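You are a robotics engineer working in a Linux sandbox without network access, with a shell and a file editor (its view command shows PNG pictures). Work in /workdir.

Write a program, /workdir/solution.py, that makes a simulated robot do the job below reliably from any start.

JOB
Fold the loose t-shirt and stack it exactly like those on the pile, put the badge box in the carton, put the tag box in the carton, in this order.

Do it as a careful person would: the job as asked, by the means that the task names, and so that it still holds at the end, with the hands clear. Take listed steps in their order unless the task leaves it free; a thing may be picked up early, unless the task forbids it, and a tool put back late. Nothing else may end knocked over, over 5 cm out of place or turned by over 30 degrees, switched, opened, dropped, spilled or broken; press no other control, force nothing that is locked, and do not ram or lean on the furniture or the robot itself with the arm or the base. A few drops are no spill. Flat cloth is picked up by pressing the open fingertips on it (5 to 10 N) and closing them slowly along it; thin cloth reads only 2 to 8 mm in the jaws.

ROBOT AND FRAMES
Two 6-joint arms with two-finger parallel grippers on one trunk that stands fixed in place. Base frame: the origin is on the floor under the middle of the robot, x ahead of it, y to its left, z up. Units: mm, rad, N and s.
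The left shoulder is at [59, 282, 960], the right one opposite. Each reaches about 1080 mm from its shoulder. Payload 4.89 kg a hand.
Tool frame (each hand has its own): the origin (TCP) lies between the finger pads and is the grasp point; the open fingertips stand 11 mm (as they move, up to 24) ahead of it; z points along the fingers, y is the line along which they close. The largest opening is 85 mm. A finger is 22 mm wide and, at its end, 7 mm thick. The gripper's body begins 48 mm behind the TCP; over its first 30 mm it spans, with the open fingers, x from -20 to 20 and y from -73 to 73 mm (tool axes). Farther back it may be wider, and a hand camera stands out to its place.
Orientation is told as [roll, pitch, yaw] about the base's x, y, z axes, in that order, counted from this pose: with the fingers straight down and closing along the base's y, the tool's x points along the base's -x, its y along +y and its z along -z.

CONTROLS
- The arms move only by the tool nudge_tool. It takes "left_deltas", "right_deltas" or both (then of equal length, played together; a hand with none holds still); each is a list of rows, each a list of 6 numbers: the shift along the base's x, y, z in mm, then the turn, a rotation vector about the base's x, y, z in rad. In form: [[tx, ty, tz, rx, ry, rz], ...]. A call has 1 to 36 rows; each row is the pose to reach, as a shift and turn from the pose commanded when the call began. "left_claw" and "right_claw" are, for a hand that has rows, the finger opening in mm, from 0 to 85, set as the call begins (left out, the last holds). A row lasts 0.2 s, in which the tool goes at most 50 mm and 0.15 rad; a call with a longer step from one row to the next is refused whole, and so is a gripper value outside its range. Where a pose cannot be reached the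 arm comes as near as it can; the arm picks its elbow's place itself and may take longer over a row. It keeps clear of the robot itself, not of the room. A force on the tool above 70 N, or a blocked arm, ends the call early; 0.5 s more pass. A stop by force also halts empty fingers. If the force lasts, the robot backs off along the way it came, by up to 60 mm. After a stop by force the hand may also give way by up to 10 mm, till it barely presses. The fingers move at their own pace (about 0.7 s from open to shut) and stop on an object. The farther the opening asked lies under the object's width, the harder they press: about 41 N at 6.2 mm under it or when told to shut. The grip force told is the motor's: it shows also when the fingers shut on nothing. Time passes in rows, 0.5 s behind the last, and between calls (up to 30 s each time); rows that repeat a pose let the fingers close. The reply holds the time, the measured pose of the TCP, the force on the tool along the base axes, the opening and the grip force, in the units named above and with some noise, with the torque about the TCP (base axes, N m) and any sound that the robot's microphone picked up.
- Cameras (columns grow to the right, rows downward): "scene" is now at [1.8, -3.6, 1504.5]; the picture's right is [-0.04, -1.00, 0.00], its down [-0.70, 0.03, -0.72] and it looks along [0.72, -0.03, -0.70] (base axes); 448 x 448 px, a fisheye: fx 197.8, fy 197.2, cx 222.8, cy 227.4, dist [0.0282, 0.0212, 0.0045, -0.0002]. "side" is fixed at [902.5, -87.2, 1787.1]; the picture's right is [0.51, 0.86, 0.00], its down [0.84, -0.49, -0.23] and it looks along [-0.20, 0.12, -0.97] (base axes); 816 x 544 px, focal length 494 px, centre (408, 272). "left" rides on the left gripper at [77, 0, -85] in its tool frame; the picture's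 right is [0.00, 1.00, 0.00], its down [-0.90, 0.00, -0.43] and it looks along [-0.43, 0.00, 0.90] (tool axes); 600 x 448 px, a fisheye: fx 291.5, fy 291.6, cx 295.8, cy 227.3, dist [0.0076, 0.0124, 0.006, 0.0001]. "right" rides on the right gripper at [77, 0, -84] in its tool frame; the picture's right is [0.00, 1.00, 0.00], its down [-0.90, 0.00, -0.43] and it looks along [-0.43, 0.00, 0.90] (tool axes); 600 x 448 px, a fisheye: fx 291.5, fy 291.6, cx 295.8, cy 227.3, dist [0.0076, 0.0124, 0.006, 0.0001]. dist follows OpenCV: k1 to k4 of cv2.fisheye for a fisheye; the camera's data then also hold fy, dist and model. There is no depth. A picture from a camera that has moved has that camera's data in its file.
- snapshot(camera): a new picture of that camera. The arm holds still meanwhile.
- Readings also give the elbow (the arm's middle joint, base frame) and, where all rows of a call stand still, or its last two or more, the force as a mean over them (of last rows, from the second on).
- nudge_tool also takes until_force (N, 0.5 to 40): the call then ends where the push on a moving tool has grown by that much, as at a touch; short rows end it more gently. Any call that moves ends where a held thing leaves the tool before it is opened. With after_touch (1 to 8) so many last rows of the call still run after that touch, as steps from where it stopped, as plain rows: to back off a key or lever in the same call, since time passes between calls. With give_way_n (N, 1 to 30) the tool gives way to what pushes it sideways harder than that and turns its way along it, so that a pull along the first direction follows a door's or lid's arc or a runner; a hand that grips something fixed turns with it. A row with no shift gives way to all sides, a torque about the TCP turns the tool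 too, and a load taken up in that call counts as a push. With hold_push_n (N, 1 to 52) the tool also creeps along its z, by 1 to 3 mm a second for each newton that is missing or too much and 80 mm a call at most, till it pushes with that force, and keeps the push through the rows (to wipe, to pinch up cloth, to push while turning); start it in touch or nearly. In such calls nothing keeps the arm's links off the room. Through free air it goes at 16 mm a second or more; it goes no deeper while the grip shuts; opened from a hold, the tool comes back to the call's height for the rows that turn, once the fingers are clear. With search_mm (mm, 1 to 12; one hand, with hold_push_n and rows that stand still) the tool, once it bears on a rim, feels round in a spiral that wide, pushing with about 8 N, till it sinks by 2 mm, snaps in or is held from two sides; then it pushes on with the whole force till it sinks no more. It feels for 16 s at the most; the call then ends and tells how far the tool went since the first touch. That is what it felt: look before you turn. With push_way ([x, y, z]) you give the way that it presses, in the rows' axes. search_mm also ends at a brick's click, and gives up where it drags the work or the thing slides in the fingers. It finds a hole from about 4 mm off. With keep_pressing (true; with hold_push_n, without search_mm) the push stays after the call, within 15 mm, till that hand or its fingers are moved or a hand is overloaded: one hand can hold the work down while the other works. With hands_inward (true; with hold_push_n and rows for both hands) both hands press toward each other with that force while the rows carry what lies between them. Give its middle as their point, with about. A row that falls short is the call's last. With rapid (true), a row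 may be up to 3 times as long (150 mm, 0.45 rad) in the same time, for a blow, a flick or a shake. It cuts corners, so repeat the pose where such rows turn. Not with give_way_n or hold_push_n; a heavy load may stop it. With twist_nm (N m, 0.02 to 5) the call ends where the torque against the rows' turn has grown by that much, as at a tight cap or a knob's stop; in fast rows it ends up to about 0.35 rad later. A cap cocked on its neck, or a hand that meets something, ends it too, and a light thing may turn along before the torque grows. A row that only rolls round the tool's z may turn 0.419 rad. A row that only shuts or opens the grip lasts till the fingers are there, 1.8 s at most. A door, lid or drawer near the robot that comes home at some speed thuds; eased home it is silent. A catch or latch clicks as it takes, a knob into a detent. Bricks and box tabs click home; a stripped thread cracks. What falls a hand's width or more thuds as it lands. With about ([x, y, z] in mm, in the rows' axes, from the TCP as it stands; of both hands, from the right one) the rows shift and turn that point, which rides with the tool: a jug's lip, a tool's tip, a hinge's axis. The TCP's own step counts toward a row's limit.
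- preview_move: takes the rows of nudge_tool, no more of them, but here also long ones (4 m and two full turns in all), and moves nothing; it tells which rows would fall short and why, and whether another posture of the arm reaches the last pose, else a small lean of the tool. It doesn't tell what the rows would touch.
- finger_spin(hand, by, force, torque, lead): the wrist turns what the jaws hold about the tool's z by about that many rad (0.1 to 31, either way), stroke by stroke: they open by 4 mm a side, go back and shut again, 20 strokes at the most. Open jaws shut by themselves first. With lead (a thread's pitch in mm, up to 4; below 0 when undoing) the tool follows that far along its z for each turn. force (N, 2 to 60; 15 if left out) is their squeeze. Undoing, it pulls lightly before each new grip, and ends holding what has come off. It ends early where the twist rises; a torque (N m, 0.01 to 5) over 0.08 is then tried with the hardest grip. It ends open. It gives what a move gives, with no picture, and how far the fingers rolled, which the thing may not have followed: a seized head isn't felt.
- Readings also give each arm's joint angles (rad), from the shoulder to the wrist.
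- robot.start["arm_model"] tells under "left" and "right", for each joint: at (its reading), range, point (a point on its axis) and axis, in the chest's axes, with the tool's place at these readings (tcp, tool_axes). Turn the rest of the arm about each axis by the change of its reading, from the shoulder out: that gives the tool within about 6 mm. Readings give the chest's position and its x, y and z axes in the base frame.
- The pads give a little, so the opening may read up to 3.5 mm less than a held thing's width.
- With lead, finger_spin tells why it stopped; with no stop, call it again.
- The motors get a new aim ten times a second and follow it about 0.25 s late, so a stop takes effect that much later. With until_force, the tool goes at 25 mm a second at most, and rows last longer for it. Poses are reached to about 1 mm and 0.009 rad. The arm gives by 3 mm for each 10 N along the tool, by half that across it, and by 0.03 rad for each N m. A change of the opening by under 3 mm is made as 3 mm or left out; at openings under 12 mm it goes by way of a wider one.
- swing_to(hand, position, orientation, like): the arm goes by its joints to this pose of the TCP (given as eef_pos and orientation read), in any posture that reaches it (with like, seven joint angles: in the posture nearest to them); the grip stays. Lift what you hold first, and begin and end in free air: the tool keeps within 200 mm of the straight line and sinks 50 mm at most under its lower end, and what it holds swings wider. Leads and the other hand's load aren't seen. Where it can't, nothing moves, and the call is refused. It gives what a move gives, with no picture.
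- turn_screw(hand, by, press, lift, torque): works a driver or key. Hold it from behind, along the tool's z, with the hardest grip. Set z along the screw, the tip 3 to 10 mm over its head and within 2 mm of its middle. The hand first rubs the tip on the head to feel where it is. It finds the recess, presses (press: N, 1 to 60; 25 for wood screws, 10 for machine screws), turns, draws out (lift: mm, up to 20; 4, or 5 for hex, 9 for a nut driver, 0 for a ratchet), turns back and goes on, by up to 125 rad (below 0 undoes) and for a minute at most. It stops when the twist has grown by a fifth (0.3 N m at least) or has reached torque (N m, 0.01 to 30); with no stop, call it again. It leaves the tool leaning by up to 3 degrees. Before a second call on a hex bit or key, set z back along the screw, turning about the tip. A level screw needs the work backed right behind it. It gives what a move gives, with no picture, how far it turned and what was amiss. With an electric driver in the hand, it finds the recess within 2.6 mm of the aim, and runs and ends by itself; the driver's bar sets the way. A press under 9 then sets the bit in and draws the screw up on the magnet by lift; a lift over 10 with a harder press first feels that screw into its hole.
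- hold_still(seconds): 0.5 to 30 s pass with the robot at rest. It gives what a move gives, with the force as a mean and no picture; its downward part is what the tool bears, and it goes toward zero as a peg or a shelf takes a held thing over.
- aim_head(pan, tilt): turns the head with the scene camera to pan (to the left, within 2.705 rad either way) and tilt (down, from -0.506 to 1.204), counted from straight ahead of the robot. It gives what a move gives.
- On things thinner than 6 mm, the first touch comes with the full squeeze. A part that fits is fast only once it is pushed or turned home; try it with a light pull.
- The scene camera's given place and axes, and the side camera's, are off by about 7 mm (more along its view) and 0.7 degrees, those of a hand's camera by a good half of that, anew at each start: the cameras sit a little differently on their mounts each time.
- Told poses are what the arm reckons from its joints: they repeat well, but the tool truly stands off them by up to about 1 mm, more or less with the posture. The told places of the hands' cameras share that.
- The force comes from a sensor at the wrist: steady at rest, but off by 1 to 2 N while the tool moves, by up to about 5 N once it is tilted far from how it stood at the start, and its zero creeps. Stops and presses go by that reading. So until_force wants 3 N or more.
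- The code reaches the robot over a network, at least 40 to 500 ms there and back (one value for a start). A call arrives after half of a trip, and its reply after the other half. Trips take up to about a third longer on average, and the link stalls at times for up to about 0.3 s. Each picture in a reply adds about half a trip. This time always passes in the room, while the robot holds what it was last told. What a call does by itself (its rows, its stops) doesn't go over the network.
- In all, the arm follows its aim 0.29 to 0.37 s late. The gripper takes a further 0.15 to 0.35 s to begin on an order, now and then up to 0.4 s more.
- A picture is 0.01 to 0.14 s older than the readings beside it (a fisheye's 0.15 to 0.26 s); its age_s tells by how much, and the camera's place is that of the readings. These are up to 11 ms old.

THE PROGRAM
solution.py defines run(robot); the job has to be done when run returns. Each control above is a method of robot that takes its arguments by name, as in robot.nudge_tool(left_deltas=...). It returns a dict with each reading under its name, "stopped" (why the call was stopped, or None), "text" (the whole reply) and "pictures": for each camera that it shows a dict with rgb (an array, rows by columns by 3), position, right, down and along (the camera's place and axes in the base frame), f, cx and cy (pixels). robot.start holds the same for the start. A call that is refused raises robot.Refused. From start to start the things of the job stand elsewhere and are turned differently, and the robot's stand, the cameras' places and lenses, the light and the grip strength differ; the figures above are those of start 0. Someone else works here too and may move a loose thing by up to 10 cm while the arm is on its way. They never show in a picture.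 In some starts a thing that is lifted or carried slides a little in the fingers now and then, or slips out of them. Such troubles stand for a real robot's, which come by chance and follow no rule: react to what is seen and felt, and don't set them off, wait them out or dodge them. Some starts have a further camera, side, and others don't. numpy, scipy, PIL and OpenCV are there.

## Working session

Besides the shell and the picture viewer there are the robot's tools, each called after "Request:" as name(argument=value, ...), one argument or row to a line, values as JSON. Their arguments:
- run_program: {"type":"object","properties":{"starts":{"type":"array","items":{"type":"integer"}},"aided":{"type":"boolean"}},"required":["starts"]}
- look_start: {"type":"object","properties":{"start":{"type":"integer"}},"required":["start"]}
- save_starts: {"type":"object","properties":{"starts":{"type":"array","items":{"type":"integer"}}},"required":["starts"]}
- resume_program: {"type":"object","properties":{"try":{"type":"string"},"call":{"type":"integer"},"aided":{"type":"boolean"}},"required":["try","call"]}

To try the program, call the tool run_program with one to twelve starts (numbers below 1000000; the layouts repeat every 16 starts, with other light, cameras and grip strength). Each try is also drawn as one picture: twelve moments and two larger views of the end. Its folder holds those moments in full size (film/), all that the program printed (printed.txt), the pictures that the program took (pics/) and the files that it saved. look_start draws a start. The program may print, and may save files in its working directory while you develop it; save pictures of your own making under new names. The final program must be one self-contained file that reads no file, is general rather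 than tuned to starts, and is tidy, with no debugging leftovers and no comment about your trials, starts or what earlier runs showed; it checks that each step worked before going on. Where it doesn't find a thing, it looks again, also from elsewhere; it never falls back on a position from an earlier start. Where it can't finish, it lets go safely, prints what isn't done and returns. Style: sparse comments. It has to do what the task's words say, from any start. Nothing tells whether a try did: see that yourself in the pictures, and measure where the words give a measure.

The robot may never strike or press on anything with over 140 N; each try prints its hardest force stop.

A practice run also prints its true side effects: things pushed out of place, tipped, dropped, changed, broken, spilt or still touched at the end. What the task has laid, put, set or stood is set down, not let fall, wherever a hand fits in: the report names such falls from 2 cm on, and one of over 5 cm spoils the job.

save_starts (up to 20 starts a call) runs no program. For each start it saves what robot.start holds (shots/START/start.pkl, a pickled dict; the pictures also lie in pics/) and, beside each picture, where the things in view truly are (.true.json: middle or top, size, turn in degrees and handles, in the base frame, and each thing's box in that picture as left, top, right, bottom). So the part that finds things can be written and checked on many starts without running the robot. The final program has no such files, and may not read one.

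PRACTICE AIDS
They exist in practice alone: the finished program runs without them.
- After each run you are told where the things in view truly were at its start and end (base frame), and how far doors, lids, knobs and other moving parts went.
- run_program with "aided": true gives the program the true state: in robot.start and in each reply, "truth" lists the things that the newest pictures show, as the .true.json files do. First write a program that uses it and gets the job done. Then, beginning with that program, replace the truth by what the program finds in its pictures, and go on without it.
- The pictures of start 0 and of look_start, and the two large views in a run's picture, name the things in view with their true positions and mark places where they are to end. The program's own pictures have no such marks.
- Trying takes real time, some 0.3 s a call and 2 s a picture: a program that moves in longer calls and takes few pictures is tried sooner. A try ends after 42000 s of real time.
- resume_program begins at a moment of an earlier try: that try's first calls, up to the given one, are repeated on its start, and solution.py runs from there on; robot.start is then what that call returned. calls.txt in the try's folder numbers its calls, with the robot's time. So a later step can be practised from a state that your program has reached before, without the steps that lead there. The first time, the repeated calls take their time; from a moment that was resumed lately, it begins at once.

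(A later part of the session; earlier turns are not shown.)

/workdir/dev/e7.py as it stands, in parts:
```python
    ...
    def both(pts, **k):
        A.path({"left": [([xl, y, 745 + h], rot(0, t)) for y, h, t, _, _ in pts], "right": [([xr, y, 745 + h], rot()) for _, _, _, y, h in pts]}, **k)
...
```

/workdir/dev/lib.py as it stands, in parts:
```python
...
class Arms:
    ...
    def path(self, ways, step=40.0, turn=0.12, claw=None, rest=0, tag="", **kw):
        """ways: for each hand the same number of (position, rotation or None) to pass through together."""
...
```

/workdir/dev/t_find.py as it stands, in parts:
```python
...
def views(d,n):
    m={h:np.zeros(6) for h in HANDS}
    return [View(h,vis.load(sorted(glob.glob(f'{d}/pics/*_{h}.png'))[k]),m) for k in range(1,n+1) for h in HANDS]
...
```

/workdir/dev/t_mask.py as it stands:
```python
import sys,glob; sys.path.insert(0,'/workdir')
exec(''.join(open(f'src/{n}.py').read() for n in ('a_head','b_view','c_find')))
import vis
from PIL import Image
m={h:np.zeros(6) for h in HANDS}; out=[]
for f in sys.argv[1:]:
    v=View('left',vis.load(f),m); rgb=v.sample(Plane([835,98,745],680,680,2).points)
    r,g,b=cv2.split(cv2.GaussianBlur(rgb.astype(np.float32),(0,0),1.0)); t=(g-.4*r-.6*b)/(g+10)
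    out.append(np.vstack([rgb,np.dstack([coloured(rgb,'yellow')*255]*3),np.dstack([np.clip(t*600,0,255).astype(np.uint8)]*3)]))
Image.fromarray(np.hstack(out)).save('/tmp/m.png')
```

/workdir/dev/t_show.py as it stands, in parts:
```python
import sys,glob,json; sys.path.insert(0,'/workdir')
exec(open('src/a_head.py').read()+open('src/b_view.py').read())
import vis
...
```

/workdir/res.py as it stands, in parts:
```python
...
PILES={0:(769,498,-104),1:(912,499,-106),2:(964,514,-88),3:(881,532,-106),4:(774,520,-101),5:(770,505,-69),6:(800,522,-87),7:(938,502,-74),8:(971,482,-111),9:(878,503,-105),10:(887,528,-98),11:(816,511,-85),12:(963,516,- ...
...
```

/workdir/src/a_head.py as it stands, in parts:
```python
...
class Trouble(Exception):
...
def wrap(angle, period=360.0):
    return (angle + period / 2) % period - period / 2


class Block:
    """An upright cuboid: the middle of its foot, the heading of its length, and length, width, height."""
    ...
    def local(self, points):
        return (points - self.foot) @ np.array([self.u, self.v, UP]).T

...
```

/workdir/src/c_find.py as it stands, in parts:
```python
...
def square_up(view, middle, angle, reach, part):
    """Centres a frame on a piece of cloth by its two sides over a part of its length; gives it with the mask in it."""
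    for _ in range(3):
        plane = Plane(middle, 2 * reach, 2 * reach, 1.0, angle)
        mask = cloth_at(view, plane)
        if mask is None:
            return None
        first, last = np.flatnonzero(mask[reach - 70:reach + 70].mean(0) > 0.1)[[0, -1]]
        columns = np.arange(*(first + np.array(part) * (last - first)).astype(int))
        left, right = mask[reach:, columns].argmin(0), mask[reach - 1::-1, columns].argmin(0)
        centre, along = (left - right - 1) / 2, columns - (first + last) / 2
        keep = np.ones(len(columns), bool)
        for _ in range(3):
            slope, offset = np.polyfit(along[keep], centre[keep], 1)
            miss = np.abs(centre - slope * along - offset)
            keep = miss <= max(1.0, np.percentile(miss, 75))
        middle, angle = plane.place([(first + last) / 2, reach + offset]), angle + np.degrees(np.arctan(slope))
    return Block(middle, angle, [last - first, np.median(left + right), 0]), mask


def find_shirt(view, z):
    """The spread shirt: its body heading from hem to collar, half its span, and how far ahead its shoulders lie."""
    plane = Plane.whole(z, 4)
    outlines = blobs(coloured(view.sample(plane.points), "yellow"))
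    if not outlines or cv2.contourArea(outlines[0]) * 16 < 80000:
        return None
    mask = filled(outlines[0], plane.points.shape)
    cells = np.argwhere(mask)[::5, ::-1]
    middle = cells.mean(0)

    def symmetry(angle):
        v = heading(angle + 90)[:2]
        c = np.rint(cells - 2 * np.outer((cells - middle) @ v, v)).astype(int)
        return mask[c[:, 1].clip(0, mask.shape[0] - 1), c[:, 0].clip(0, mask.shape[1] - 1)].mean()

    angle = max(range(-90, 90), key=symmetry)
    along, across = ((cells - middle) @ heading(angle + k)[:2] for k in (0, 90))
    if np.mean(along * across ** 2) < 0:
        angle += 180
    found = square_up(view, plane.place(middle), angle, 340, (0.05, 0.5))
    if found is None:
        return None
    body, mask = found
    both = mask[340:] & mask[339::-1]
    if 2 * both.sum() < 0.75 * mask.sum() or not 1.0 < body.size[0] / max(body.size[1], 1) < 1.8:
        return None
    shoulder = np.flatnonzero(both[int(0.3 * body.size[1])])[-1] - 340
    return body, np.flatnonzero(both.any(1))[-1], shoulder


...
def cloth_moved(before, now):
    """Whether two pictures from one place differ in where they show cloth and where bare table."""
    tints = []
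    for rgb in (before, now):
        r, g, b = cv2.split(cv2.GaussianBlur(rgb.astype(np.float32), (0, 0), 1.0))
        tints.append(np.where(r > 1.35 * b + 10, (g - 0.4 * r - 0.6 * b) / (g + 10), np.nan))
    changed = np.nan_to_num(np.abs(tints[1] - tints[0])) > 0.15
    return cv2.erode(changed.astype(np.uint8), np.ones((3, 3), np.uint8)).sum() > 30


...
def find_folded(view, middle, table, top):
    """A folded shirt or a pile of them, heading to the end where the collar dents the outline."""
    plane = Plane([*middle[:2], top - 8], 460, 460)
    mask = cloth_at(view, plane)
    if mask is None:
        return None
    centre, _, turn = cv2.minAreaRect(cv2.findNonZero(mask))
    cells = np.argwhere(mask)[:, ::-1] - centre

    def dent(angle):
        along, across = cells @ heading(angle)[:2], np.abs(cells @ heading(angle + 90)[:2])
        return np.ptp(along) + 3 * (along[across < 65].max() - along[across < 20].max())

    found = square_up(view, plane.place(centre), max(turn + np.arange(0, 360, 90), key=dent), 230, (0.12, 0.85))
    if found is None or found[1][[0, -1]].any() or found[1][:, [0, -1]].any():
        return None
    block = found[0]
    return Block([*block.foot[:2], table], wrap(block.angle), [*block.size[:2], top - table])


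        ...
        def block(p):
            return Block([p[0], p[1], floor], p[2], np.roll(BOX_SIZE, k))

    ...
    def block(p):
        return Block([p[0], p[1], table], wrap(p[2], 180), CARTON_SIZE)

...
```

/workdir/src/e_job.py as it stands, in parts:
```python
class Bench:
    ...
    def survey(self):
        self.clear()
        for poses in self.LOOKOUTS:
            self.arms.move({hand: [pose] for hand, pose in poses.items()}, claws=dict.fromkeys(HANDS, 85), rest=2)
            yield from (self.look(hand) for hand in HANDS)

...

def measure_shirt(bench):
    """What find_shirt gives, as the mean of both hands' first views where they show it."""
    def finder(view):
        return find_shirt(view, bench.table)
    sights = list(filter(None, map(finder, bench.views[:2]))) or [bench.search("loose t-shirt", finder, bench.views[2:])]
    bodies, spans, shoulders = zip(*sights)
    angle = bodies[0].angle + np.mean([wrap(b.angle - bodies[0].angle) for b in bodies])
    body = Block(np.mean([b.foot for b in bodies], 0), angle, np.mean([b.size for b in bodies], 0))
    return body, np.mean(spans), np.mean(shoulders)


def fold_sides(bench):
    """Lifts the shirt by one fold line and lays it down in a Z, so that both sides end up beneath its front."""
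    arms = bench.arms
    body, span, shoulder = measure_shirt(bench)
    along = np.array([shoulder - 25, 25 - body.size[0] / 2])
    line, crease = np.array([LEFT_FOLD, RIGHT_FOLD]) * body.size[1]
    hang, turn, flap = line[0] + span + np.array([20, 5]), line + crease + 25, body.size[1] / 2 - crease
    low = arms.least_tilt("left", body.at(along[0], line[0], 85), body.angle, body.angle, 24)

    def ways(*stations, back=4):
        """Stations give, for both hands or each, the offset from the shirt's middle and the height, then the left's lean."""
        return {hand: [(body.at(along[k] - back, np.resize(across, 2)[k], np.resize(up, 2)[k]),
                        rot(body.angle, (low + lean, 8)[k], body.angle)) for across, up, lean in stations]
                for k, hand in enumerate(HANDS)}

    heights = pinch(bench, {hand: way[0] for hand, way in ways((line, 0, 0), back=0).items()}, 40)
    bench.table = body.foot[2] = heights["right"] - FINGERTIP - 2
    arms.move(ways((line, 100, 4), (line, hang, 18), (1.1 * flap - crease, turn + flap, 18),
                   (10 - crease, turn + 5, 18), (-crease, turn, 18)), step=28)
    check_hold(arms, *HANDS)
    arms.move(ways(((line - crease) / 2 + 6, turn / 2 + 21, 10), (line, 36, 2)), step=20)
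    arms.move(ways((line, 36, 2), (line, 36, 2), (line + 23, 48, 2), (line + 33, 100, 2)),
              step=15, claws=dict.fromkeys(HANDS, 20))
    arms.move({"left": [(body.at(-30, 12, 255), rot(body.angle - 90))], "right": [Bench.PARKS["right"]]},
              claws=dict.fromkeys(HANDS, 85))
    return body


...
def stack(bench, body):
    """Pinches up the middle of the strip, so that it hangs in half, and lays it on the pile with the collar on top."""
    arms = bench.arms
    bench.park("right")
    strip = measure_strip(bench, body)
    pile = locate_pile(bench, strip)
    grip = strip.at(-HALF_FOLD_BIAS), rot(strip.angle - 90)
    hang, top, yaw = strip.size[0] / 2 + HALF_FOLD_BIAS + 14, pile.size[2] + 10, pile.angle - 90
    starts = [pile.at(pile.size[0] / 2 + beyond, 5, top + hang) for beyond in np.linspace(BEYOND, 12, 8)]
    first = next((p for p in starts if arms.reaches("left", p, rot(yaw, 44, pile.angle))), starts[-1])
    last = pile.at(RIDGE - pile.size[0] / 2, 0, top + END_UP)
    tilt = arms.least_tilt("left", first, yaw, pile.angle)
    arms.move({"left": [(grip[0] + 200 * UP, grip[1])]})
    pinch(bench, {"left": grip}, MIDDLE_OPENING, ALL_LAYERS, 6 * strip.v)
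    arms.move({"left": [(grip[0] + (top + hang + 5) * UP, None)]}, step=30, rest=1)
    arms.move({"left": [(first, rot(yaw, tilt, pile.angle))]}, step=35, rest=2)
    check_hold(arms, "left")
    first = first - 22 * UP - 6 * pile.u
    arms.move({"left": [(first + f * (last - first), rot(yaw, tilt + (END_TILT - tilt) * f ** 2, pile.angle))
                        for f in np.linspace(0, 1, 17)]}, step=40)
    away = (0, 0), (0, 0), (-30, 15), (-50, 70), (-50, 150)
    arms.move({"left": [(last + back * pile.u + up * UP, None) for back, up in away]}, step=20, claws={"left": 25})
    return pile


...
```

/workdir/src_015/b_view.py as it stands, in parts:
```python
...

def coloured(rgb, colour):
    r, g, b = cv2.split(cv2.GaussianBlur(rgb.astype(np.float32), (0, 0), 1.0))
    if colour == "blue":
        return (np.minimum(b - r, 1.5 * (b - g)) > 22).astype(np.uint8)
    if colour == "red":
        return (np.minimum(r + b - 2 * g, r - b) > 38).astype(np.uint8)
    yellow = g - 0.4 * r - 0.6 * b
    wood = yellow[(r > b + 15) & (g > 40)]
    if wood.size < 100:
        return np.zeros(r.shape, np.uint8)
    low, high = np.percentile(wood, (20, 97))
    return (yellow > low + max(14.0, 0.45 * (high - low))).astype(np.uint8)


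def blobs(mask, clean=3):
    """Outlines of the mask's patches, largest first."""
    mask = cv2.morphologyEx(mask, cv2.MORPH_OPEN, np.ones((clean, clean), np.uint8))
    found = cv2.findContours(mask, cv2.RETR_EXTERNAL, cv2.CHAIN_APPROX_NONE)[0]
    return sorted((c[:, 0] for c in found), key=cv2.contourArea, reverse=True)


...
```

Request:
run_program(
  starts=[152,102,106,116,125,139,138,148,117,10],
  aided=true,
)

```text
start 152: the program ran to its end; ended at 31 s after 20 calls; force stops 0; side effects: none; picture: runs/022_start152/film.png
truly, at the start (base frame, mm): yellow t-shirt middle [841.0, 99.0, 747.0], its own corners (two of the hem, then the upper outer ends) [[610.0, 265.0, 747.0], [610.0, -68.0, 747.0], [956.0, -154.0, 748.0], [956.0, 351.0, 748.0]], the middle of its top edge [1044.0, 99.0, 747.0], 100% lying open; badge box middle [857.0, -179.0, 758.0], turned -94.0 degrees; order carton top [913.0, -331.0, 749.0], turned -85.0 degrees; tag box middle [747.0, 311.0, 758.0], turned -125.0 degrees; folded yellow t-shirt middle [971.0, 482.0, 776.0], turned -111.0 degrees; folded yellow t-shirt middle [970.0, 489.0, 755.0], turned -114.0 degrees
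truly, at the end (base frame, mm): yellow t-shirt middle [841.0, 99.0, 747.0], its own corners (two of the hem, then the upper outer ends) [[610.0, 265.0, 747.0], [610.0, -68.0, 747.0], [956.0, -154.0, 748.0], [956.0, 351.0, 748.0]], the middle of its top edge [1044.0, 99.0, 747.0], 100% lying open; badge box middle [857.0, -179.0, 758.0], turned -94.0 degrees; order carton top [913.0, -331.0, 749.0], turned -85.0 degrees; tag box middle [747.0, 311.0, 758.0], turned -125.0 degrees; folded yellow t-shirt middle [971.0, 482.0, 776.0], turned -111.0 degrees

start 102: the program ran to its end; ended at 28 s after 20 calls; force stops 0; side effects: none; picture: runs/022_start102/film.png
truly, at the start (base frame, mm): yellow t-shirt middle [841.0, 99.0, 747.0], its own corners (two of the hem, then the upper outer ends) [[610.0, 265.0, 747.0], [610.0, -68.0, 747.0], [956.0, -154.0, 748.0], [956.0, 351.0, 748.0]], the middle of its top edge [1044.0, 99.0, 747.0], 100% lying open; badge box middle [801.0, -201.0, 758.0], turned -69.0 degrees; order carton top [965.0, -288.0, 749.0], turned -54.0 degrees; tag box middle [846.0, 347.0, 758.0], turned -110.0 degrees; folded yellow t-shirt middle [800.0, 522.0, 776.0], turned -87.0 degrees; folded yellow t-shirt middle [800.0, 527.0, 755.0], turned -89.0 degrees
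truly, at the end (base frame, mm): yellow t-shirt middle [841.0, 99.0, 747.0], its own corners (two of the hem, then the upper outer ends) [[610.0, 265.0, 747.0], [610.0, -68.0, 747.0], [956.0, -154.0, 748.0], [956.0, 351.0, 748.0]], the middle of its top edge [1044.0, 99.0, 747.0], 100% lying open; badge box middle [801.0, -201.0, 758.0], turned -69.0 degrees; order carton top [965.0, -288.0, 749.0], turned -54.0 degrees; tag box middle [846.0, 347.0, 758.0], turned -110.0 degrees; folded yellow t-shirt middle [800.0, 522.0, 776.0], turned -87.0 degrees; folded yellow t-shirt middle [800.0, 527.0, 755.0], turned -89.0 degrees

start 106: the program ran to its end; ended at 27 s after 20 calls; force stops 0; side effects: none; picture: runs/022_start106/film.png
truly, at the start (base frame, mm): yellow t-shirt middle [841.0, 99.0, 747.0], its own corners (two of the hem, then the upper outer ends) [[610.0, 265.0, 747.0], [610.0, -68.0, 747.0], [956.0, -154.0, 748.0], [956.0, 351.0, 748.0]], the middle of its top edge [1044.0, 99.0, 747.0], 100% lying open; badge box middle [853.0, -163.0, 758.0], turned -106.0 degrees; order carton top [958.0, -293.0, 749.0], turned -92.0 degrees; tag box middle [736.0, 347.0, 758.0], turned -58.0 degrees; folded yellow t-shirt middle [887.0, 528.0, 776.0], turned -98.0 degrees; folded yellow t-shirt middle [885.0, 525.0, 755.0], turned -101.0 degrees; carton middle [958.0, -293.0, 767.0], turned -92.0 degrees
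truly, at the end (base frame, mm): yellow t-shirt middle [841.0, 99.0, 747.0], its own corners (two of the hem, then the upper outer ends) [[610.0, 265.0, 747.0], [610.0, -68.0, 747.0], [956.0, -154.0, 748.0], [956.0, 351.0, 748.0]], the middle of its top edge [1044.0, 99.0, 747.0], 100% lying open; badge box middle [853.0, -163.0, 758.0], turned -106.0 degrees; order carton top [958.0, -293.0, 749.0], turned -92.0 degrees; tag box middle [736.0, 347.0, 758.0], turned -58.0 degrees; folded yellow t-shirt middle [887.0, 528.0, 776.0], turned -98.0 degrees; folded yellow t-shirt middle [885.0, 525.0, 755.0], turned -101.0 degrees

start 116: the program ran to its end; ended at 31 s after 20 calls; force stops 0; side effects: none; picture: runs/022_start116/film.png
truly, at the start (base frame, mm): yellow t-shirt middle [841.0, 99.0, 747.0], its own corners (two of the hem, then the upper outer ends) [[610.0, 265.0, 747.0], [610.0, -68.0, 747.0], [956.0, -154.0, 748.0], [956.0, 351.0, 748.0]], the middle of its top edge [1044.0, 99.0, 747.0], 100% lying open; badge box middle [725.0, -143.0, 758.0], turned -99.0 degrees; order carton top [892.0, -336.0, 749.0], turned -60.0 degrees; tag box middle [824.0, 316.0, 758.0], turned -97.0 degrees; folded yellow t-shirt middle [774.0, 520.0, 776.0], turned -101.0 degrees; folded yellow t-shirt middle [772.0, 519.0, 755.0], turned -103.0 degrees
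truly, at the end (base frame, mm): yellow t-shirt middle [841.0, 99.0, 747.0], its own corners (two of the hem, then the upper outer ends) [[610.0, 265.0, 747.0], [610.0, -68.0, 747.0], [956.0, -154.0, 748.0], [956.0, 351.0, 748.0]], the middle of its top edge [1044.0, 99.0, 747.0], 100% lying open; badge box middle [725.0, -143.0, 758.0], turned -99.0 degrees; order carton top [892.0, -336.0, 749.0], turned -60.0 degrees; tag box middle [824.0, 316.0, 758.0], turned -97.0 degrees; folded yellow t-shirt middle [774.0, 520.0, 776.0], turned -101.0 degrees; folded yellow t-shirt middle [772.0, 519.0, 755.0], turned -103.0 degrees

start 125: the program ran to its end; ended at 30 s after 20 calls; force stops 0; side effects: none; picture: runs/022_start125/film.png
truly, at the start (base frame, mm): yellow t-shirt middle [841.0, 99.0, 747.0], its own corners (two of the hem, then the upper outer ends) [[610.0, 266.0, 747.0], [610.0, -67.0, 747.0], [956.0, -153.0, 748.0], [956.0, 351.0, 748.0]], the middle of its top edge [1044.0, 99.0, 747.0], 100% lying open; badge box middle [823.0, -151.0, 758.0], turned -59.0 degrees; order carton top [875.0, -328.0, 749.0], turned -104.0 degrees; tag box middle [744.0, 316.0, 758.0], turned -100.0 degrees; carton middle [875.0, -328.0, 767.0], turned -104.0 degrees; folded yellow t-shirt middle [851.0, 490.0, 776.0], turned -94.0 degrees; folded yellow t-shirt middle [849.0, 489.0, 755.0], turned -97.0 degrees
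truly, at the end (base frame, mm): yellow t-shirt middle [841.0, 99.0, 747.0], its own corners (two of the hem, then the upper outer ends) [[610.0, 266.0, 747.0], [610.0, -67.0, 747.0], [956.0, -153.0, 748.0], [956.0, 351.0, 748.0]], the middle of its top edge [1044.0, 99.0, 747.0], 100% lying open; badge box middle [823.0, -151.0, 758.0], turned -59.0 degrees; order carton top [875.0, -328.0, 749.0], turned -104.0 degrees; tag box middle [744.0, 316.0, 758.0], turned -100.0 degrees; folded yellow t-shirt middle [851.0, 490.0, 776.0], turned -94.0 degrees; folded yellow t-shirt middle [849.0, 489.0, 755.0], turned -97.0 degrees

start 139: the program ran to its end; ended at 31 s after 20 calls; force stops 0; side effects: none; picture: runs/022_start139/film.png
truly, at the start (base frame, mm): yellow t-shirt middle [841.0, 99.0, 747.0], its own corners (two of the hem, then the upper outer ends) [[610.0, 265.0, 747.0], [610.0, -68.0, 747.0], [956.0, -154.0, 748.0], [956.0, 351.0, 748.0]], the middle of its top edge [1044.0, 99.0, 747.0], 100% lying open; badge box middle [761.0, -112.0, 758.0], turned -86.0 degrees; order carton top [946.0, -258.0, 749.0], turned -93.0 degrees; tag box middle [710.0, 345.0, 758.0], turned -109.0 degrees; folded yellow t-shirt middle [816.0, 511.0, 776.0], turned -85.0 degrees; folded yellow t-shirt middle [816.0, 517.0, 755.0], turned -88.0 degrees; carton middle [946.0, -258.0, 767.0], turned -93.0 degrees
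truly, at the end (base frame, mm): yellow t-shirt middle [841.0, 99.0, 747.0], its own corners (two of the hem, then the upper outer ends) [[610.0, 265.0, 747.0], [610.0, -68.0, 747.0], [956.0, -154.0, 748.0], [956.0, 351.0, 748.0]], the middle of its top edge [1044.0, 99.0, 747.0], 100% lying open; badge box middle [761.0, -112.0, 758.0], turned -86.0 degrees; order carton top [946.0, -258.0, 749.0], turned -93.0 degrees; tag box middle [710.0, 345.0, 758.0], turned -109.0 degrees; folded yellow t-shirt middle [816.0, 511.0, 776.0], turned -85.0 degrees; folded yellow t-shirt middle [816.0, 517.0, 755.0], turned -88.0 degrees

start 138: the program ran to its end; ended at 31 s after 20 calls; force stops 0; side effects: none; picture: runs/022_start138/film.png
truly, at the start (base frame, mm): yellow t-shirt middle [841.0, 99.0, 747.0], its own corners (two of the hem, then the upper outer ends) [[610.0, 265.0, 747.0], [610.0, -68.0, 747.0], [956.0, -154.0, 748.0], [956.0, 351.0, 748.0]], the middle of its top edge [1044.0, 99.0, 747.0], 100% lying open; badge box middle [853.0, -163.0, 758.0], turned -106.0 degrees; order carton top [958.0, -293.0, 749.0], turned -92.0 degrees; tag box middle [736.0, 347.0, 758.0], turned -58.0 degrees; folded yellow t-shirt middle [887.0, 528.0, 776.0], turned -98.0 degrees; folded yellow t-shirt middle [885.0, 525.0, 755.0], turned -101.0 degrees
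truly, at the end (base frame, mm): yellow t-shirt middle [841.0, 99.0, 747.0], its own corners (two of the hem, then the upper outer ends) [[610.0, 265.0, 747.0], [610.0, -68.0, 747.0], [956.0, -154.0, 748.0], [956.0, 351.0, 748.0]], the middle of its top edge [1044.0, 99.0, 747.0], 100% lying open; badge box middle [853.0, -163.0, 758.0], turned -106.0 degrees; order carton top [958.0, -293.0, 749.0], turned -92.0 degrees; tag box middle [736.0, 347.0, 758.0], turned -58.0 degrees; folded yellow t-shirt middle [887.0, 528.0, 776.0], turned -98.0 degrees; folded yellow t-shirt middle [885.0, 525.0, 755.0], turned -101.0 degrees

start 148: the program ran to its end; ended at 33 s after 20 calls; force stops 0; side effects: none; picture: runs/022_start148/film.png
truly, at the start (base frame, mm): yellow t-shirt middle [841.0, 99.0, 747.0], its own corners (two of the hem, then the upper outer ends) [[610.0, 265.0, 747.0], [610.0, -68.0, 747.0], [956.0, -154.0, 748.0], [956.0, 351.0, 748.0]], the middle of its top edge [1044.0, 99.0, 747.0], 100% lying open; badge box middle [725.0, -143.0, 758.0], turned -99.0 degrees; order carton top [892.0, -336.0, 749.0], turned -60.0 degrees; tag box middle [824.0, 316.0, 758.0], turned -97.0 degrees
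truly, at the end (base frame, mm): yellow t-shirt middle [841.0, 99.0, 747.0], its own corners (two of the hem, then the upper outer ends) [[610.0, 265.0, 747.0], [610.0, -68.0, 747.0], [956.0, -154.0, 748.0], [956.0, 351.0, 748.0]], the middle of its top edge [1044.0, 99.0, 747.0], 100% lying open; badge box middle [725.0, -143.0, 758.0], turned -99.0 degrees; order carton top [892.0, -336.0, 749.0], turned -60.0 degrees; tag box middle [824.0, 316.0, 758.0], turned -97.0 degrees; folded yellow t-shirt middle [774.0, 520.0, 776.0], turned -101.0 degrees; folded yellow t-shirt middle [772.0, 519.0, 755.0], turned -103.0 degrees

start 117: the program ran to its end; ended at 29 s after 20 calls; force stops 0; side effects: none; picture: runs/022_start117/film.png
truly, at the start (base frame, mm): yellow t-shirt middle [841.0, 99.0, 747.0], its own corners (two of the hem, then the upper outer ends) [[610.0, 265.0, 747.0], [610.0, -68.0, 747.0], [956.0, -154.0, 748.0], [956.0, 351.0, 748.0]], the middle of its top edge [1044.0, 99.0, 747.0], 100% lying open; badge box middle [807.0, -151.0, 758.0], turned -84.0 degrees; order carton top [954.0, -313.0, 749.0], turned -110.0 degrees; tag box middle [722.0, 304.0, 758.0], turned -60.0 degrees; carton middle [954.0, -313.0, 767.0], turned -110.0 degrees
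truly, at the end (base frame, mm): yellow t-shirt middle [841.0, 99.0, 747.0], its own corners (two of the hem, then the upper outer ends) [[610.0, 265.0, 747.0], [610.0, -68.0, 747.0], [956.0, -154.0, 748.0], [956.0, 351.0, 748.0]], the middle of its top edge [1044.0, 99.0, 747.0], 100% lying open; badge box middle [807.0, -151.0, 758.0], turned -84.0 degrees; order carton top [954.0, -313.0, 749.0], turned -110.0 degrees; tag box middle [722.0, 304.0, 758.0], turned -60.0 degrees; folded yellow t-shirt middle [770.0, 505.0, 776.0], turned -69.0 degrees; folded yellow t-shirt middle [768.0, 510.0, 755.0], turned -72.0 degrees

start 10: the program ran to its end; ended at 30 s after 20 calls; force stops 0; side effects: none; picture: runs/022_start10/film.png
truly, at the start (base frame, mm): yellow t-shirt middle [841.0, 99.0, 747.0], its own corners (two of the hem, then the upper outer ends) [[610.0, 265.0, 747.0], [610.0, -68.0, 747.0], [956.0, -154.0, 748.0], [956.0, 351.0, 748.0]], the middle of its top edge [1044.0, 99.0, 747.0], 100% lying open; badge box middle [853.0, -163.0, 758.0], turned -106.0 degrees; order carton top [958.0, -293.0, 749.0], turned -92.0 degrees; tag box middle [736.0, 347.0, 758.0], turned -58.0 degrees; carton middle [958.0, -293.0, 767.0], turned -92.0 degrees; folded yellow t-shirt middle [887.0, 528.0, 776.0], turned -98.0 degrees; folded yellow t-shirt middle [885.0, 525.0, 755.0], turned -101.0 degrees
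truly, at the end (base frame, mm): yellow t-shirt middle [841.0, 99.0, 747.0], its own corners (two of the hem, then the upper outer ends) [[610.0, 265.0, 747.0], [610.0, -68.0, 747.0], [956.0, -154.0, 748.0], [956.0, 351.0, 748.0]], the middle of its top edge [1044.0, 99.0, 747.0], 100% lying open; badge box middle [853.0, -163.0, 758.0], turned -106.0 degrees; order carton top [958.0, -293.0, 749.0], turned -92.0 degrees; tag box middle [736.0, 347.0, 758.0], turned -58.0 degrees; folded yellow t-shirt middle [887.0, 528.0, 776.0], turned -98.0 degrees; folded yellow t-shirt middle [885.0, 525.0, 755.0], turned -101.0 degrees
```

```bash
cd /workdir && ls runs/022_start152/pics/*.png | xargs -n1 basename | tr '\n' ' '; python - <<'EOF'
import glob,numpy as np,cv2
rows=[]
for k in (152,102,106,116,138,148,10):
    fs=[f for f in sorted(glob.glob(f'runs/022_start{k}/pics/*.png')) if '000_' not in f]
    fs=[fs[i] for i in (0,1,2,4,6,8,9,10)]
    rows.append(np.hstack([cv2.resize(cv2.imread(f),(240,180),interpolation=cv2.INTER_AREA) for f in fs]))
cv2.imwrite('/tmp/m.png',np.vstack(rows))
EOF
```

```text
000_left.png 000_right.png 000_scene.png 000_side.png 002_left.png 003_right.png 006_left.png 007_right.png 009_left.png 010_right.png 013_left.png 015_left.png 018_left.png 022_right.png 024_right.png 
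```

View /tmp/m.png

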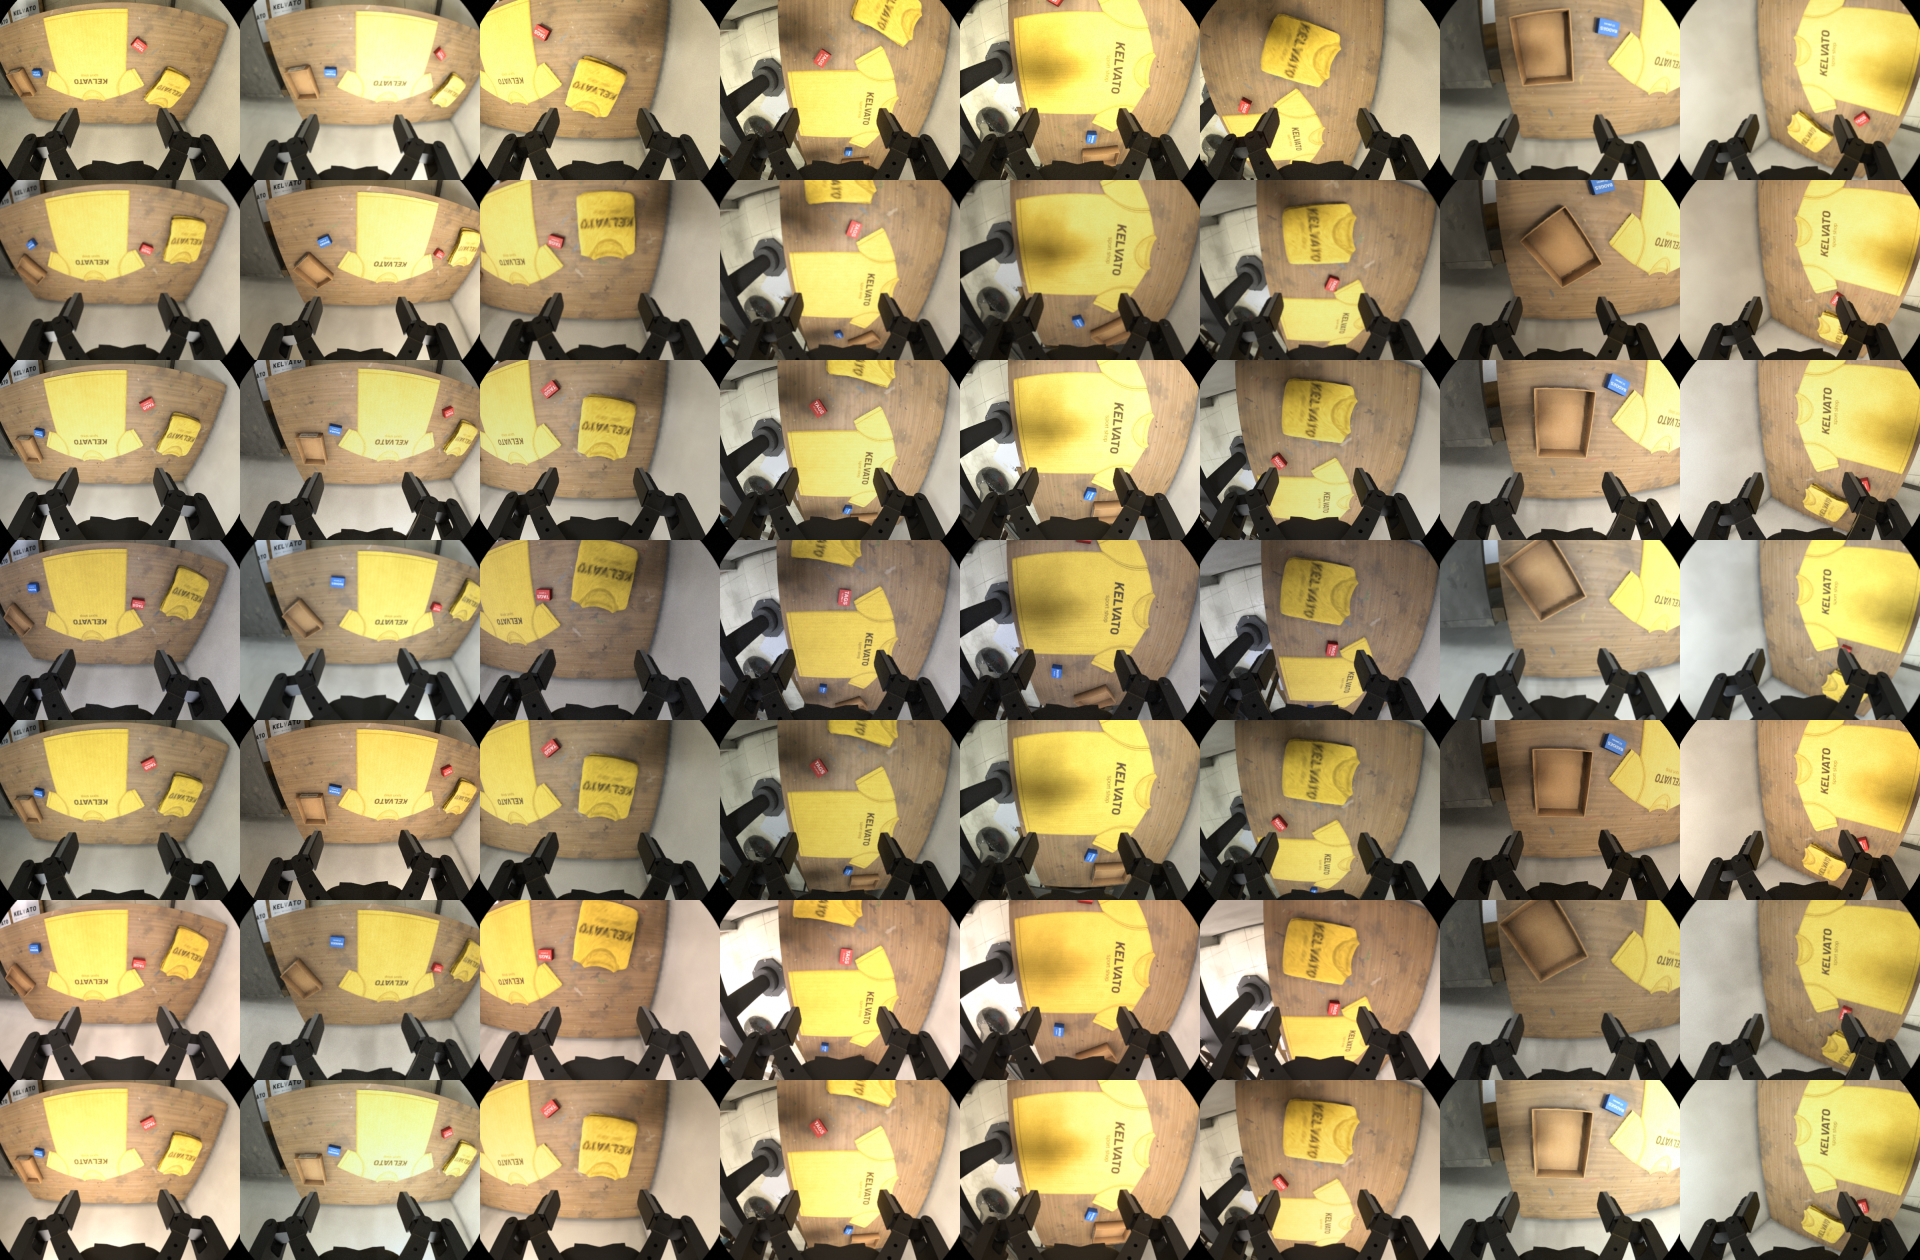

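```bash
cd /workdir && cp src/b_view.py /tmp/b_old.py && python - <<'EOF'
s=open('src/b_view.py').read()
a=s.index('def coloured'); b=s.index('def blobs')
s=s[:a]+'''def channels(rgb):
    return cv2.split(cv2.GaussianBlur(rgb.astype(np.float32), (0, 0), 1.0))


def yellowness(r, g, b):
    """Much the same in light and shade; overexposed cloth, which fades towards white, counts too."""
    return (g - 0.4 * r - 0.6 * b) / (g + 20) + np.clip((g - 243) / 50, 0, None) * np.clip((g - b) / 25, 0, 1)


def coloured(rgb, colour):
    r, g, b = channels(rgb)
    if colour == "blue":
        return (np.minimum(b - r, 1.5 * (b - g)) > 22).astype(np.uint8)
    if colour == "red":
        return (np.minimum(r + b - 2 * g, r - b) > 38).astype(np.uint8)
    yellow = yellowness(r, g, b)
    warm = yellow[(r > b + 15) & (g > 40)]
    wood = np.percentile(warm, 20) if warm.size > 100 else 0.05
    return (yellow > min(wood, 0.1) + 0.125).astype(np.uint8)


'''+s[b:]
open('src/b_view.py','w').write(s)
EOF
cat > dev/t_cloth.py <<'EOF'
import sys,glob,json,pickle,os; sys.path.insert(0,'/workdir')
import vis,numpy as np
from res import PILES
from multiprocessing import Pool
PILES[15]=(827,526,-71)
def load(b):
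    g={}; exec(open('src/a_head.py').read()+open(b).read()+open('src/c_find.py').read(),g); return g
OLD,NEW=load('/tmp/b_old.py'),load('src/b_view.py')
def one(d):
    k=int(d.split('start')[1]); out={}
    P={h:sorted(glob.glob(f'{d}/pics/*_{h}.png')) for h in ('left','right')}
    cache=d+'/mounts.pkl'
    if not os.path.exists(cache):
        m={h:np.zeros(6) for h in P}; V=[NEW['View'](h,vis.load(P[h][i]),m) for i in (1,2,3) for h in P]
        z=NEW['calibrate'](V,NEW['calibrate'](V,NEW['rough_height'](V[:4]))); pickle.dump((m,z),open(cache,'wb'))
    m,z=pickle.load(open(cache,'rb'))
    for name,G in (('old',OLD),('new',NEW)):
        V=lambda h,i:G['View'](h,vis.load(P[h][i]),m)
        for h in P:
            f=G['find_shirt'](V(h,1),z); out[name,'shirt',h]=[np.nan]*7 if f is None else [*f[0].foot[:2],f[0].angle,*f[0].size[:2],f[1],f[2]]
        if len(P['left'])>6:
            if '022' not in d:
                sp=G['spot_cloth'](V('left',4),751); f=G['square_up'](V('left',4),sp,0,300,(.1,.8)) if sp is not None else None
                out[name,'strip','']=[np.nan]*5 if f is None else [*f[0].foot[:2],f[0].angle,*f[0].size[:2]]
            px,py,yaw=PILES[k%16]; mid=np.array([px+5,py+5,0.]); top=G['top_height']([V('left',5),V('left',6)],mid,745)
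            f=G['find_folded'](V('left',6),mid,745,top); B=G['Block']([px,py,745],yaw+90,[1,1,1])
            out[name,'pile','']=[np.nan]*6 if f is None else [*B.local(f.foot)[:2],G['wrap'](f.angle-yaw-90),*f.size]
            sp=G['spot_cloth'](V('left',1),770,G['Block']([835,98,745],0,[450,170,8])); out[name,'spot','']=[np.nan]*2 if sp is None else list(sp[:2]-[px,py])
    return d,out
if __name__=='__main__':
    D=[d for d in sorted(glob.glob('runs/01[0-578]_start*')+glob.glob('runs/02[2-9]_start*'))]
    R=Pool(6).map(one,D); np.set_printoptions(suppress=True,precision=1,linewidth=200)
    for what in ('shirt','strip','pile','spot'):
        for name in ('old','new'):
            A=[(d,v) for d,o in R for k,v in o.items() if k[:2]==(name,what)]; X=np.array([v for d,v in A],float)
            print(what,name,len(X),'nan',np.isnan(X[:,0]).sum(),'med',np.nanmedian(X,0),'sd',np.nanstd(X,0),'min',np.nanmin(X,0),'max',np.nanmax(X,0))
            if name=='new':
                for d,v in A:
                    if what!='strip' and (np.isnan(v[0]) or (np.abs(np.array(v)-np.nanmedian(X,0))>(9 if what!='spot' else 30)).any()): print('     ',d,np.array(v))
    X=np.array([np.array(o['new','strip',''])-o['old','strip',''] for d,o in R if ('new','strip','') in o]); print('strip new-old',np.nanmedian(X,0),np.nanmin(X,0),np.nanmax(X,0))
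EOF
nproc; time python dev/t_cloth.py
```

```text
2
shirt old 116 nan 3 med [832.3  98.3  -0.1 444.  331.  256.  199. ] sd [ 4.2  1.3  0.1  8.   0.8  0.9 11.1] min [789.3  95.4  -0.6 360.  328.  254.   81. ] max [835.1 102.6   0.2 446.  333.  257.  201. ]
shirt new 116 nan 1 med [831.2  98.2  -0.1 442.  330.  255.  199. ] sd [1.1 1.4 0.2 1.3 0.9 1.1 1.1] min [828.4  95.   -0.6 438.  328.  250.  194. ] max [834.2 103.1   0.4 445.  332.  257.  200. ]
      runs/022_start106 [nan nan nan nan nan nan nan]
strip old 46 nan 0 med [827.  110.8   0.3 442.  163.8] sd [2.1 3.7 0.9 3.7 5.8] min [823.  103.7  -1.6 430.  147. ] max [833.5 118.5   2.3 448.  173. ]
strip new 46 nan 0 med [826.3 111.2   0.3 442.  163. ] sd [2.  3.7 0.9 3.5 5.7] min [822.5 104.2  -1.5 431.  147. ] max [832.5 119.    2.2 448.  172. ]
pile old 56 nan 0 med [ -2.3  -1.8   1.2 220.  177.8  35. ] sd [1.3 2.1 1.7 2.2 3.  2.8] min [ -4.9 -14.3   0.3 219.  173.   29. ] max [  1.    1.3  13.6 236.  183.   40. ]
pile new 56 nan 0 med [ -2.2   0.5   0.  220.  183.   35. ] sd [1.2 1.2 0.4 0.9 0.6 2.8] min [ -4.7  -1.4  -0.7 220.  182.   29. ] max [  0.1   2.8   0.8 224.  185.   40. ]
spot old 56 nan 0 med [-3.9  4.4] sd [3.4 2.7] min [-15.2  -2.1] max [ 3. 11.]
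spot new 56 nan 0 med [-6.2  3.3] sd [3.4 2.4] min [-16.2  -2.4] max [ 1.8 11. ]
strip new-old [-1.   0.3  0.   0.   0. ] [-2.  -0.  -0.4 -1.  -2. ] [-0.   0.7  0.2  2.   1. ]
real	3m52.564s
user	7m20.939s
sys	0m8.981s
```

```bash
cd /workdir && sed -i "s/t=(g-.4\*r-.6\*b)\/(g+10)/t=yellowness(r,g,b)/" dev/t_mask.py && python dev/t_mask.py runs/022_start106/pics/00{2_left,3_right}.png runs/022_start152/pics/003_right.png runs/022_start10/pics/003_right.png $(ls runs/018_start9/pics/*_left.png | sed -n 5p) && python - <<'EOF'
from PIL import Image
import numpy as np
for f in ('022_start106/pics/002_left','022_start106/pics/003_right','022_start152/pics/003_right','022_start10/pics/003_right'):
    a=np.array(Image.open(f'/workdir/runs/{f}.png').convert('RGB')); print(f,a.reshape(-1,3).max(0),a[150,200:420:25].tolist())
EOF
```

```text
022_start106/pics/002_left [255 250 255] [[244, 241, 145], [241, 237, 137], [242, 239, 141], [243, 240, 140], [242, 241, 147], [208, 176, 139], [192, 164, 131], [196, 164, 128], [168, 144, 113]]
022_start106/pics/003_right [255 248 255] [[169, 140, 107], [174, 145, 112], [161, 139, 116], [177, 151, 125], [234, 231, 144], [234, 232, 147], [235, 233, 146], [239, 236, 159], [236, 236, 154]]
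022_start152/pics/003_right [255 255 255] [[195, 162, 119], [208, 176, 133], [199, 174, 142], [230, 199, 158], [255, 255, 179], [255, 255, 200], [255, 255, 192], [254, 254, 194], [255, 255, 197]]
022_start10/pics/003_right [255 255 255] [[177, 152, 117], [188, 163, 126], [177, 159, 134], [196, 173, 140], [241, 250, 167], [239, 250, 181], [240, 250, 169], [242, 253, 178], [242, 253, 185]]
```

View /tmp/m.png

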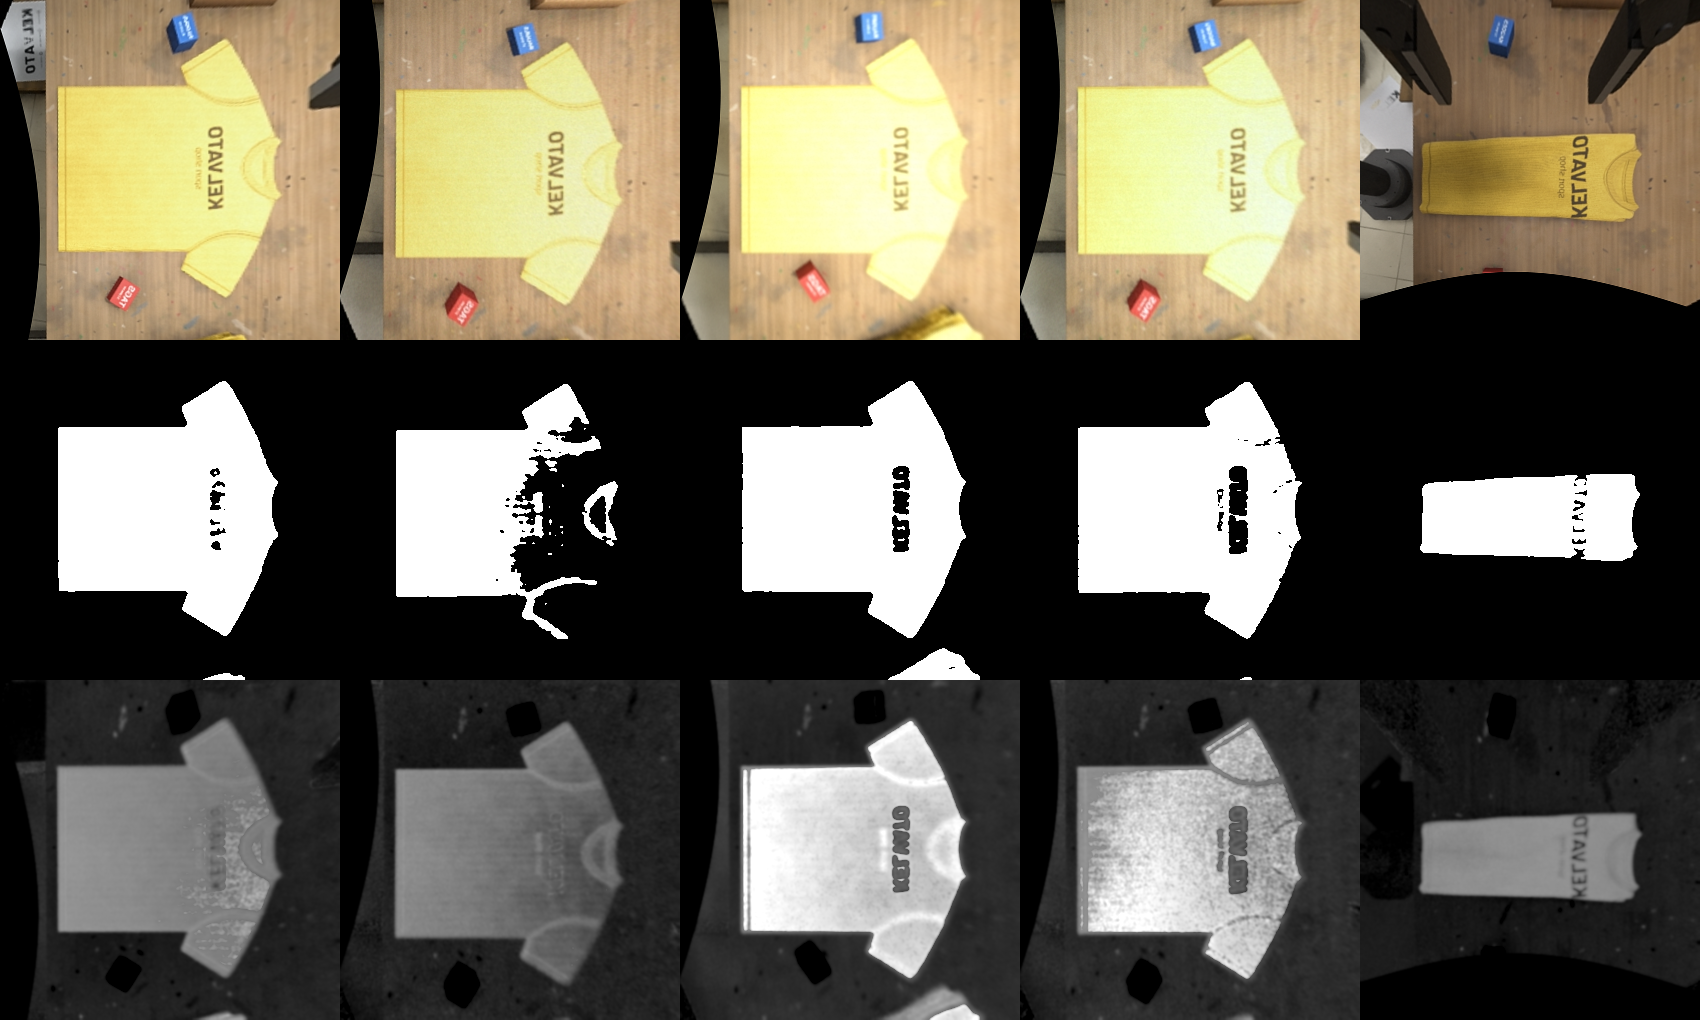

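```bash
cd /workdir && python - <<'EOF'
s=open('src/b_view.py').read()
a=s.index('def yellowness'); b=s.index('def blobs')
s=s[:a]+'''def yellowness(r, g, b):
    return (g - 0.4 * r - 0.6 * b) / (g + 20)


def coloured(rgb, colour):
    r, g, b = channels(rgb)
    if colour == "blue":
        return (np.minimum(b - r, 1.5 * (b - g)) > 22).astype(np.uint8)
    if colour == "red":
        return (np.minimum(r + b - 2 * g, r - b) > 38).astype(np.uint8)
    tint, hue, warm = yellowness(r, g, b), (g - b) / np.maximum(r - b, 1), (r > b + 15) & (g > 40)
    if warm.sum() < 100:
        return np.zeros(r.shape, np.uint8)
    # Both are counted from the wood's values; overexposed cloth loses its tint but keeps its hue.
    faded = (hue > np.percentile(hue[warm], 20) + 0.27) & (g > 200) & (g > b + 25)
    return (faded | (tint > min(np.percentile(tint[warm], 20), 0.1) + 0.125)).astype(np.uint8)


'''+s[b:]
open('src/b_view.py','w').write(s)
def sub(path, old, new):
    s=open(path).read(); assert s.count(old)==1, (path, old); open(path,'w').write(s.replace(old,new))
C='src/c_find.py'; E='src/e_job.py'
sub(C,'2 * both.sum() < 0.75 * mask.sum()','2 * both.sum() < 0.94 * mask.sum()')
sub(C,'''        r, g, b = cv2.split(cv2.GaussianBlur(rgb.astype(np.float32), (0, 0), 1.0))
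        tints.append(np.where(r > 1.35 * b + 10, (g - 0.4 * r - 0.6 * b) / (g + 10), np.nan))''','''        r, g, b = channels(rgb)
        tints.append(np.where((r > 1.35 * b + 10) & (g < 220), yellowness(r, g, b), np.nan))''')
s=open(E).read(); a=s.index('def measure_shirt'); b=s.index('def fold_sides')
s=s[:a]+'''def measure_shirt(bench):
    """What find_shirt gives, as the mean of the first two pictures that agree."""
    earlier = []
    for view in chain(bench.views[:2], bench.survey()):
        found = find_shirt(view, bench.table)
        if found is None:
            continue
        body, span, shoulder = found
        figures = np.array([*body.foot, body.angle, *body.size, span, shoulder])
        for other in earlier:
            if np.abs(figures - other).max() < 9:
                mean = (figures + other) / 2
                return Block(mean[:3], mean[3], mean[4:7]), mean[7], mean[8]
        earlier.append(figures)
    raise Trouble("the loose t-shirt was not found")


'''+s[b:]
open(E,'w').write(s)
sub(E,'beyond, 5, top','beyond, 4, top')
sub(E,'RIDGE - pile.size[0] / 2, 0, top','RIDGE - pile.size[0] / 2, -5, top')
sub(C,'return Block(middle, angle, [last - first','return Block(middle, wrap(angle), [last - first')
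sub(C,'table], wrap(block.angle), [','table], block.angle, [')
EOF
sed -i "s/for name,G in (('old',OLD),('new',NEW))/for name,G in (('new',NEW),)/; s/for name in ('old','new')/for name in ('new',)/; /strip new-old/d; s/Pool(6)/Pool(2)/" dev/t_cloth.py; time python dev/t_cloth.py;  python dev/t_mask.py runs/022_start106/pics/003_right.png runs/022_start152/pics/00{3_right,0_right}.png runs/022_start10/pics/0{03_right,22_right,13_left}.png
```

```text
shirt new 116 nan 0 med [831.3  98.3  -0.1 442.  330.  255.  199. ] sd [1.1 1.4 0.2 1.3 0.9 0.9 0.8] min [828.4  95.   -0.6 439.  328.  253.  197. ] max [834.2 103.1   0.3 445.  332.  257.  200. ]
strip new 46 nan 0 med [826.3 111.2   0.3 442.  163. ] sd [2.  3.7 0.9 3.5 5.7] min [822.5 104.2  -1.5 431.  147. ] max [832.5 119.    2.2 448.  172. ]
pile new 56 nan 0 med [ -2.3   0.5   0.  220.  183.   35. ] sd [1.2 1.2 0.4 0.9 0.6 2.8] min [ -4.7  -1.4  -0.7 220.  182.   29. ] max [  0.1   2.8   0.8 224.  185.   40. ]
spot new 56 nan 0 med [-6.2  3.3] sd [3.4 2.4] min [-16.2  -2.4] max [ 1.8 11. ]
real	0m33.967s
user	1m0.771s
sys	0m1.517s
```

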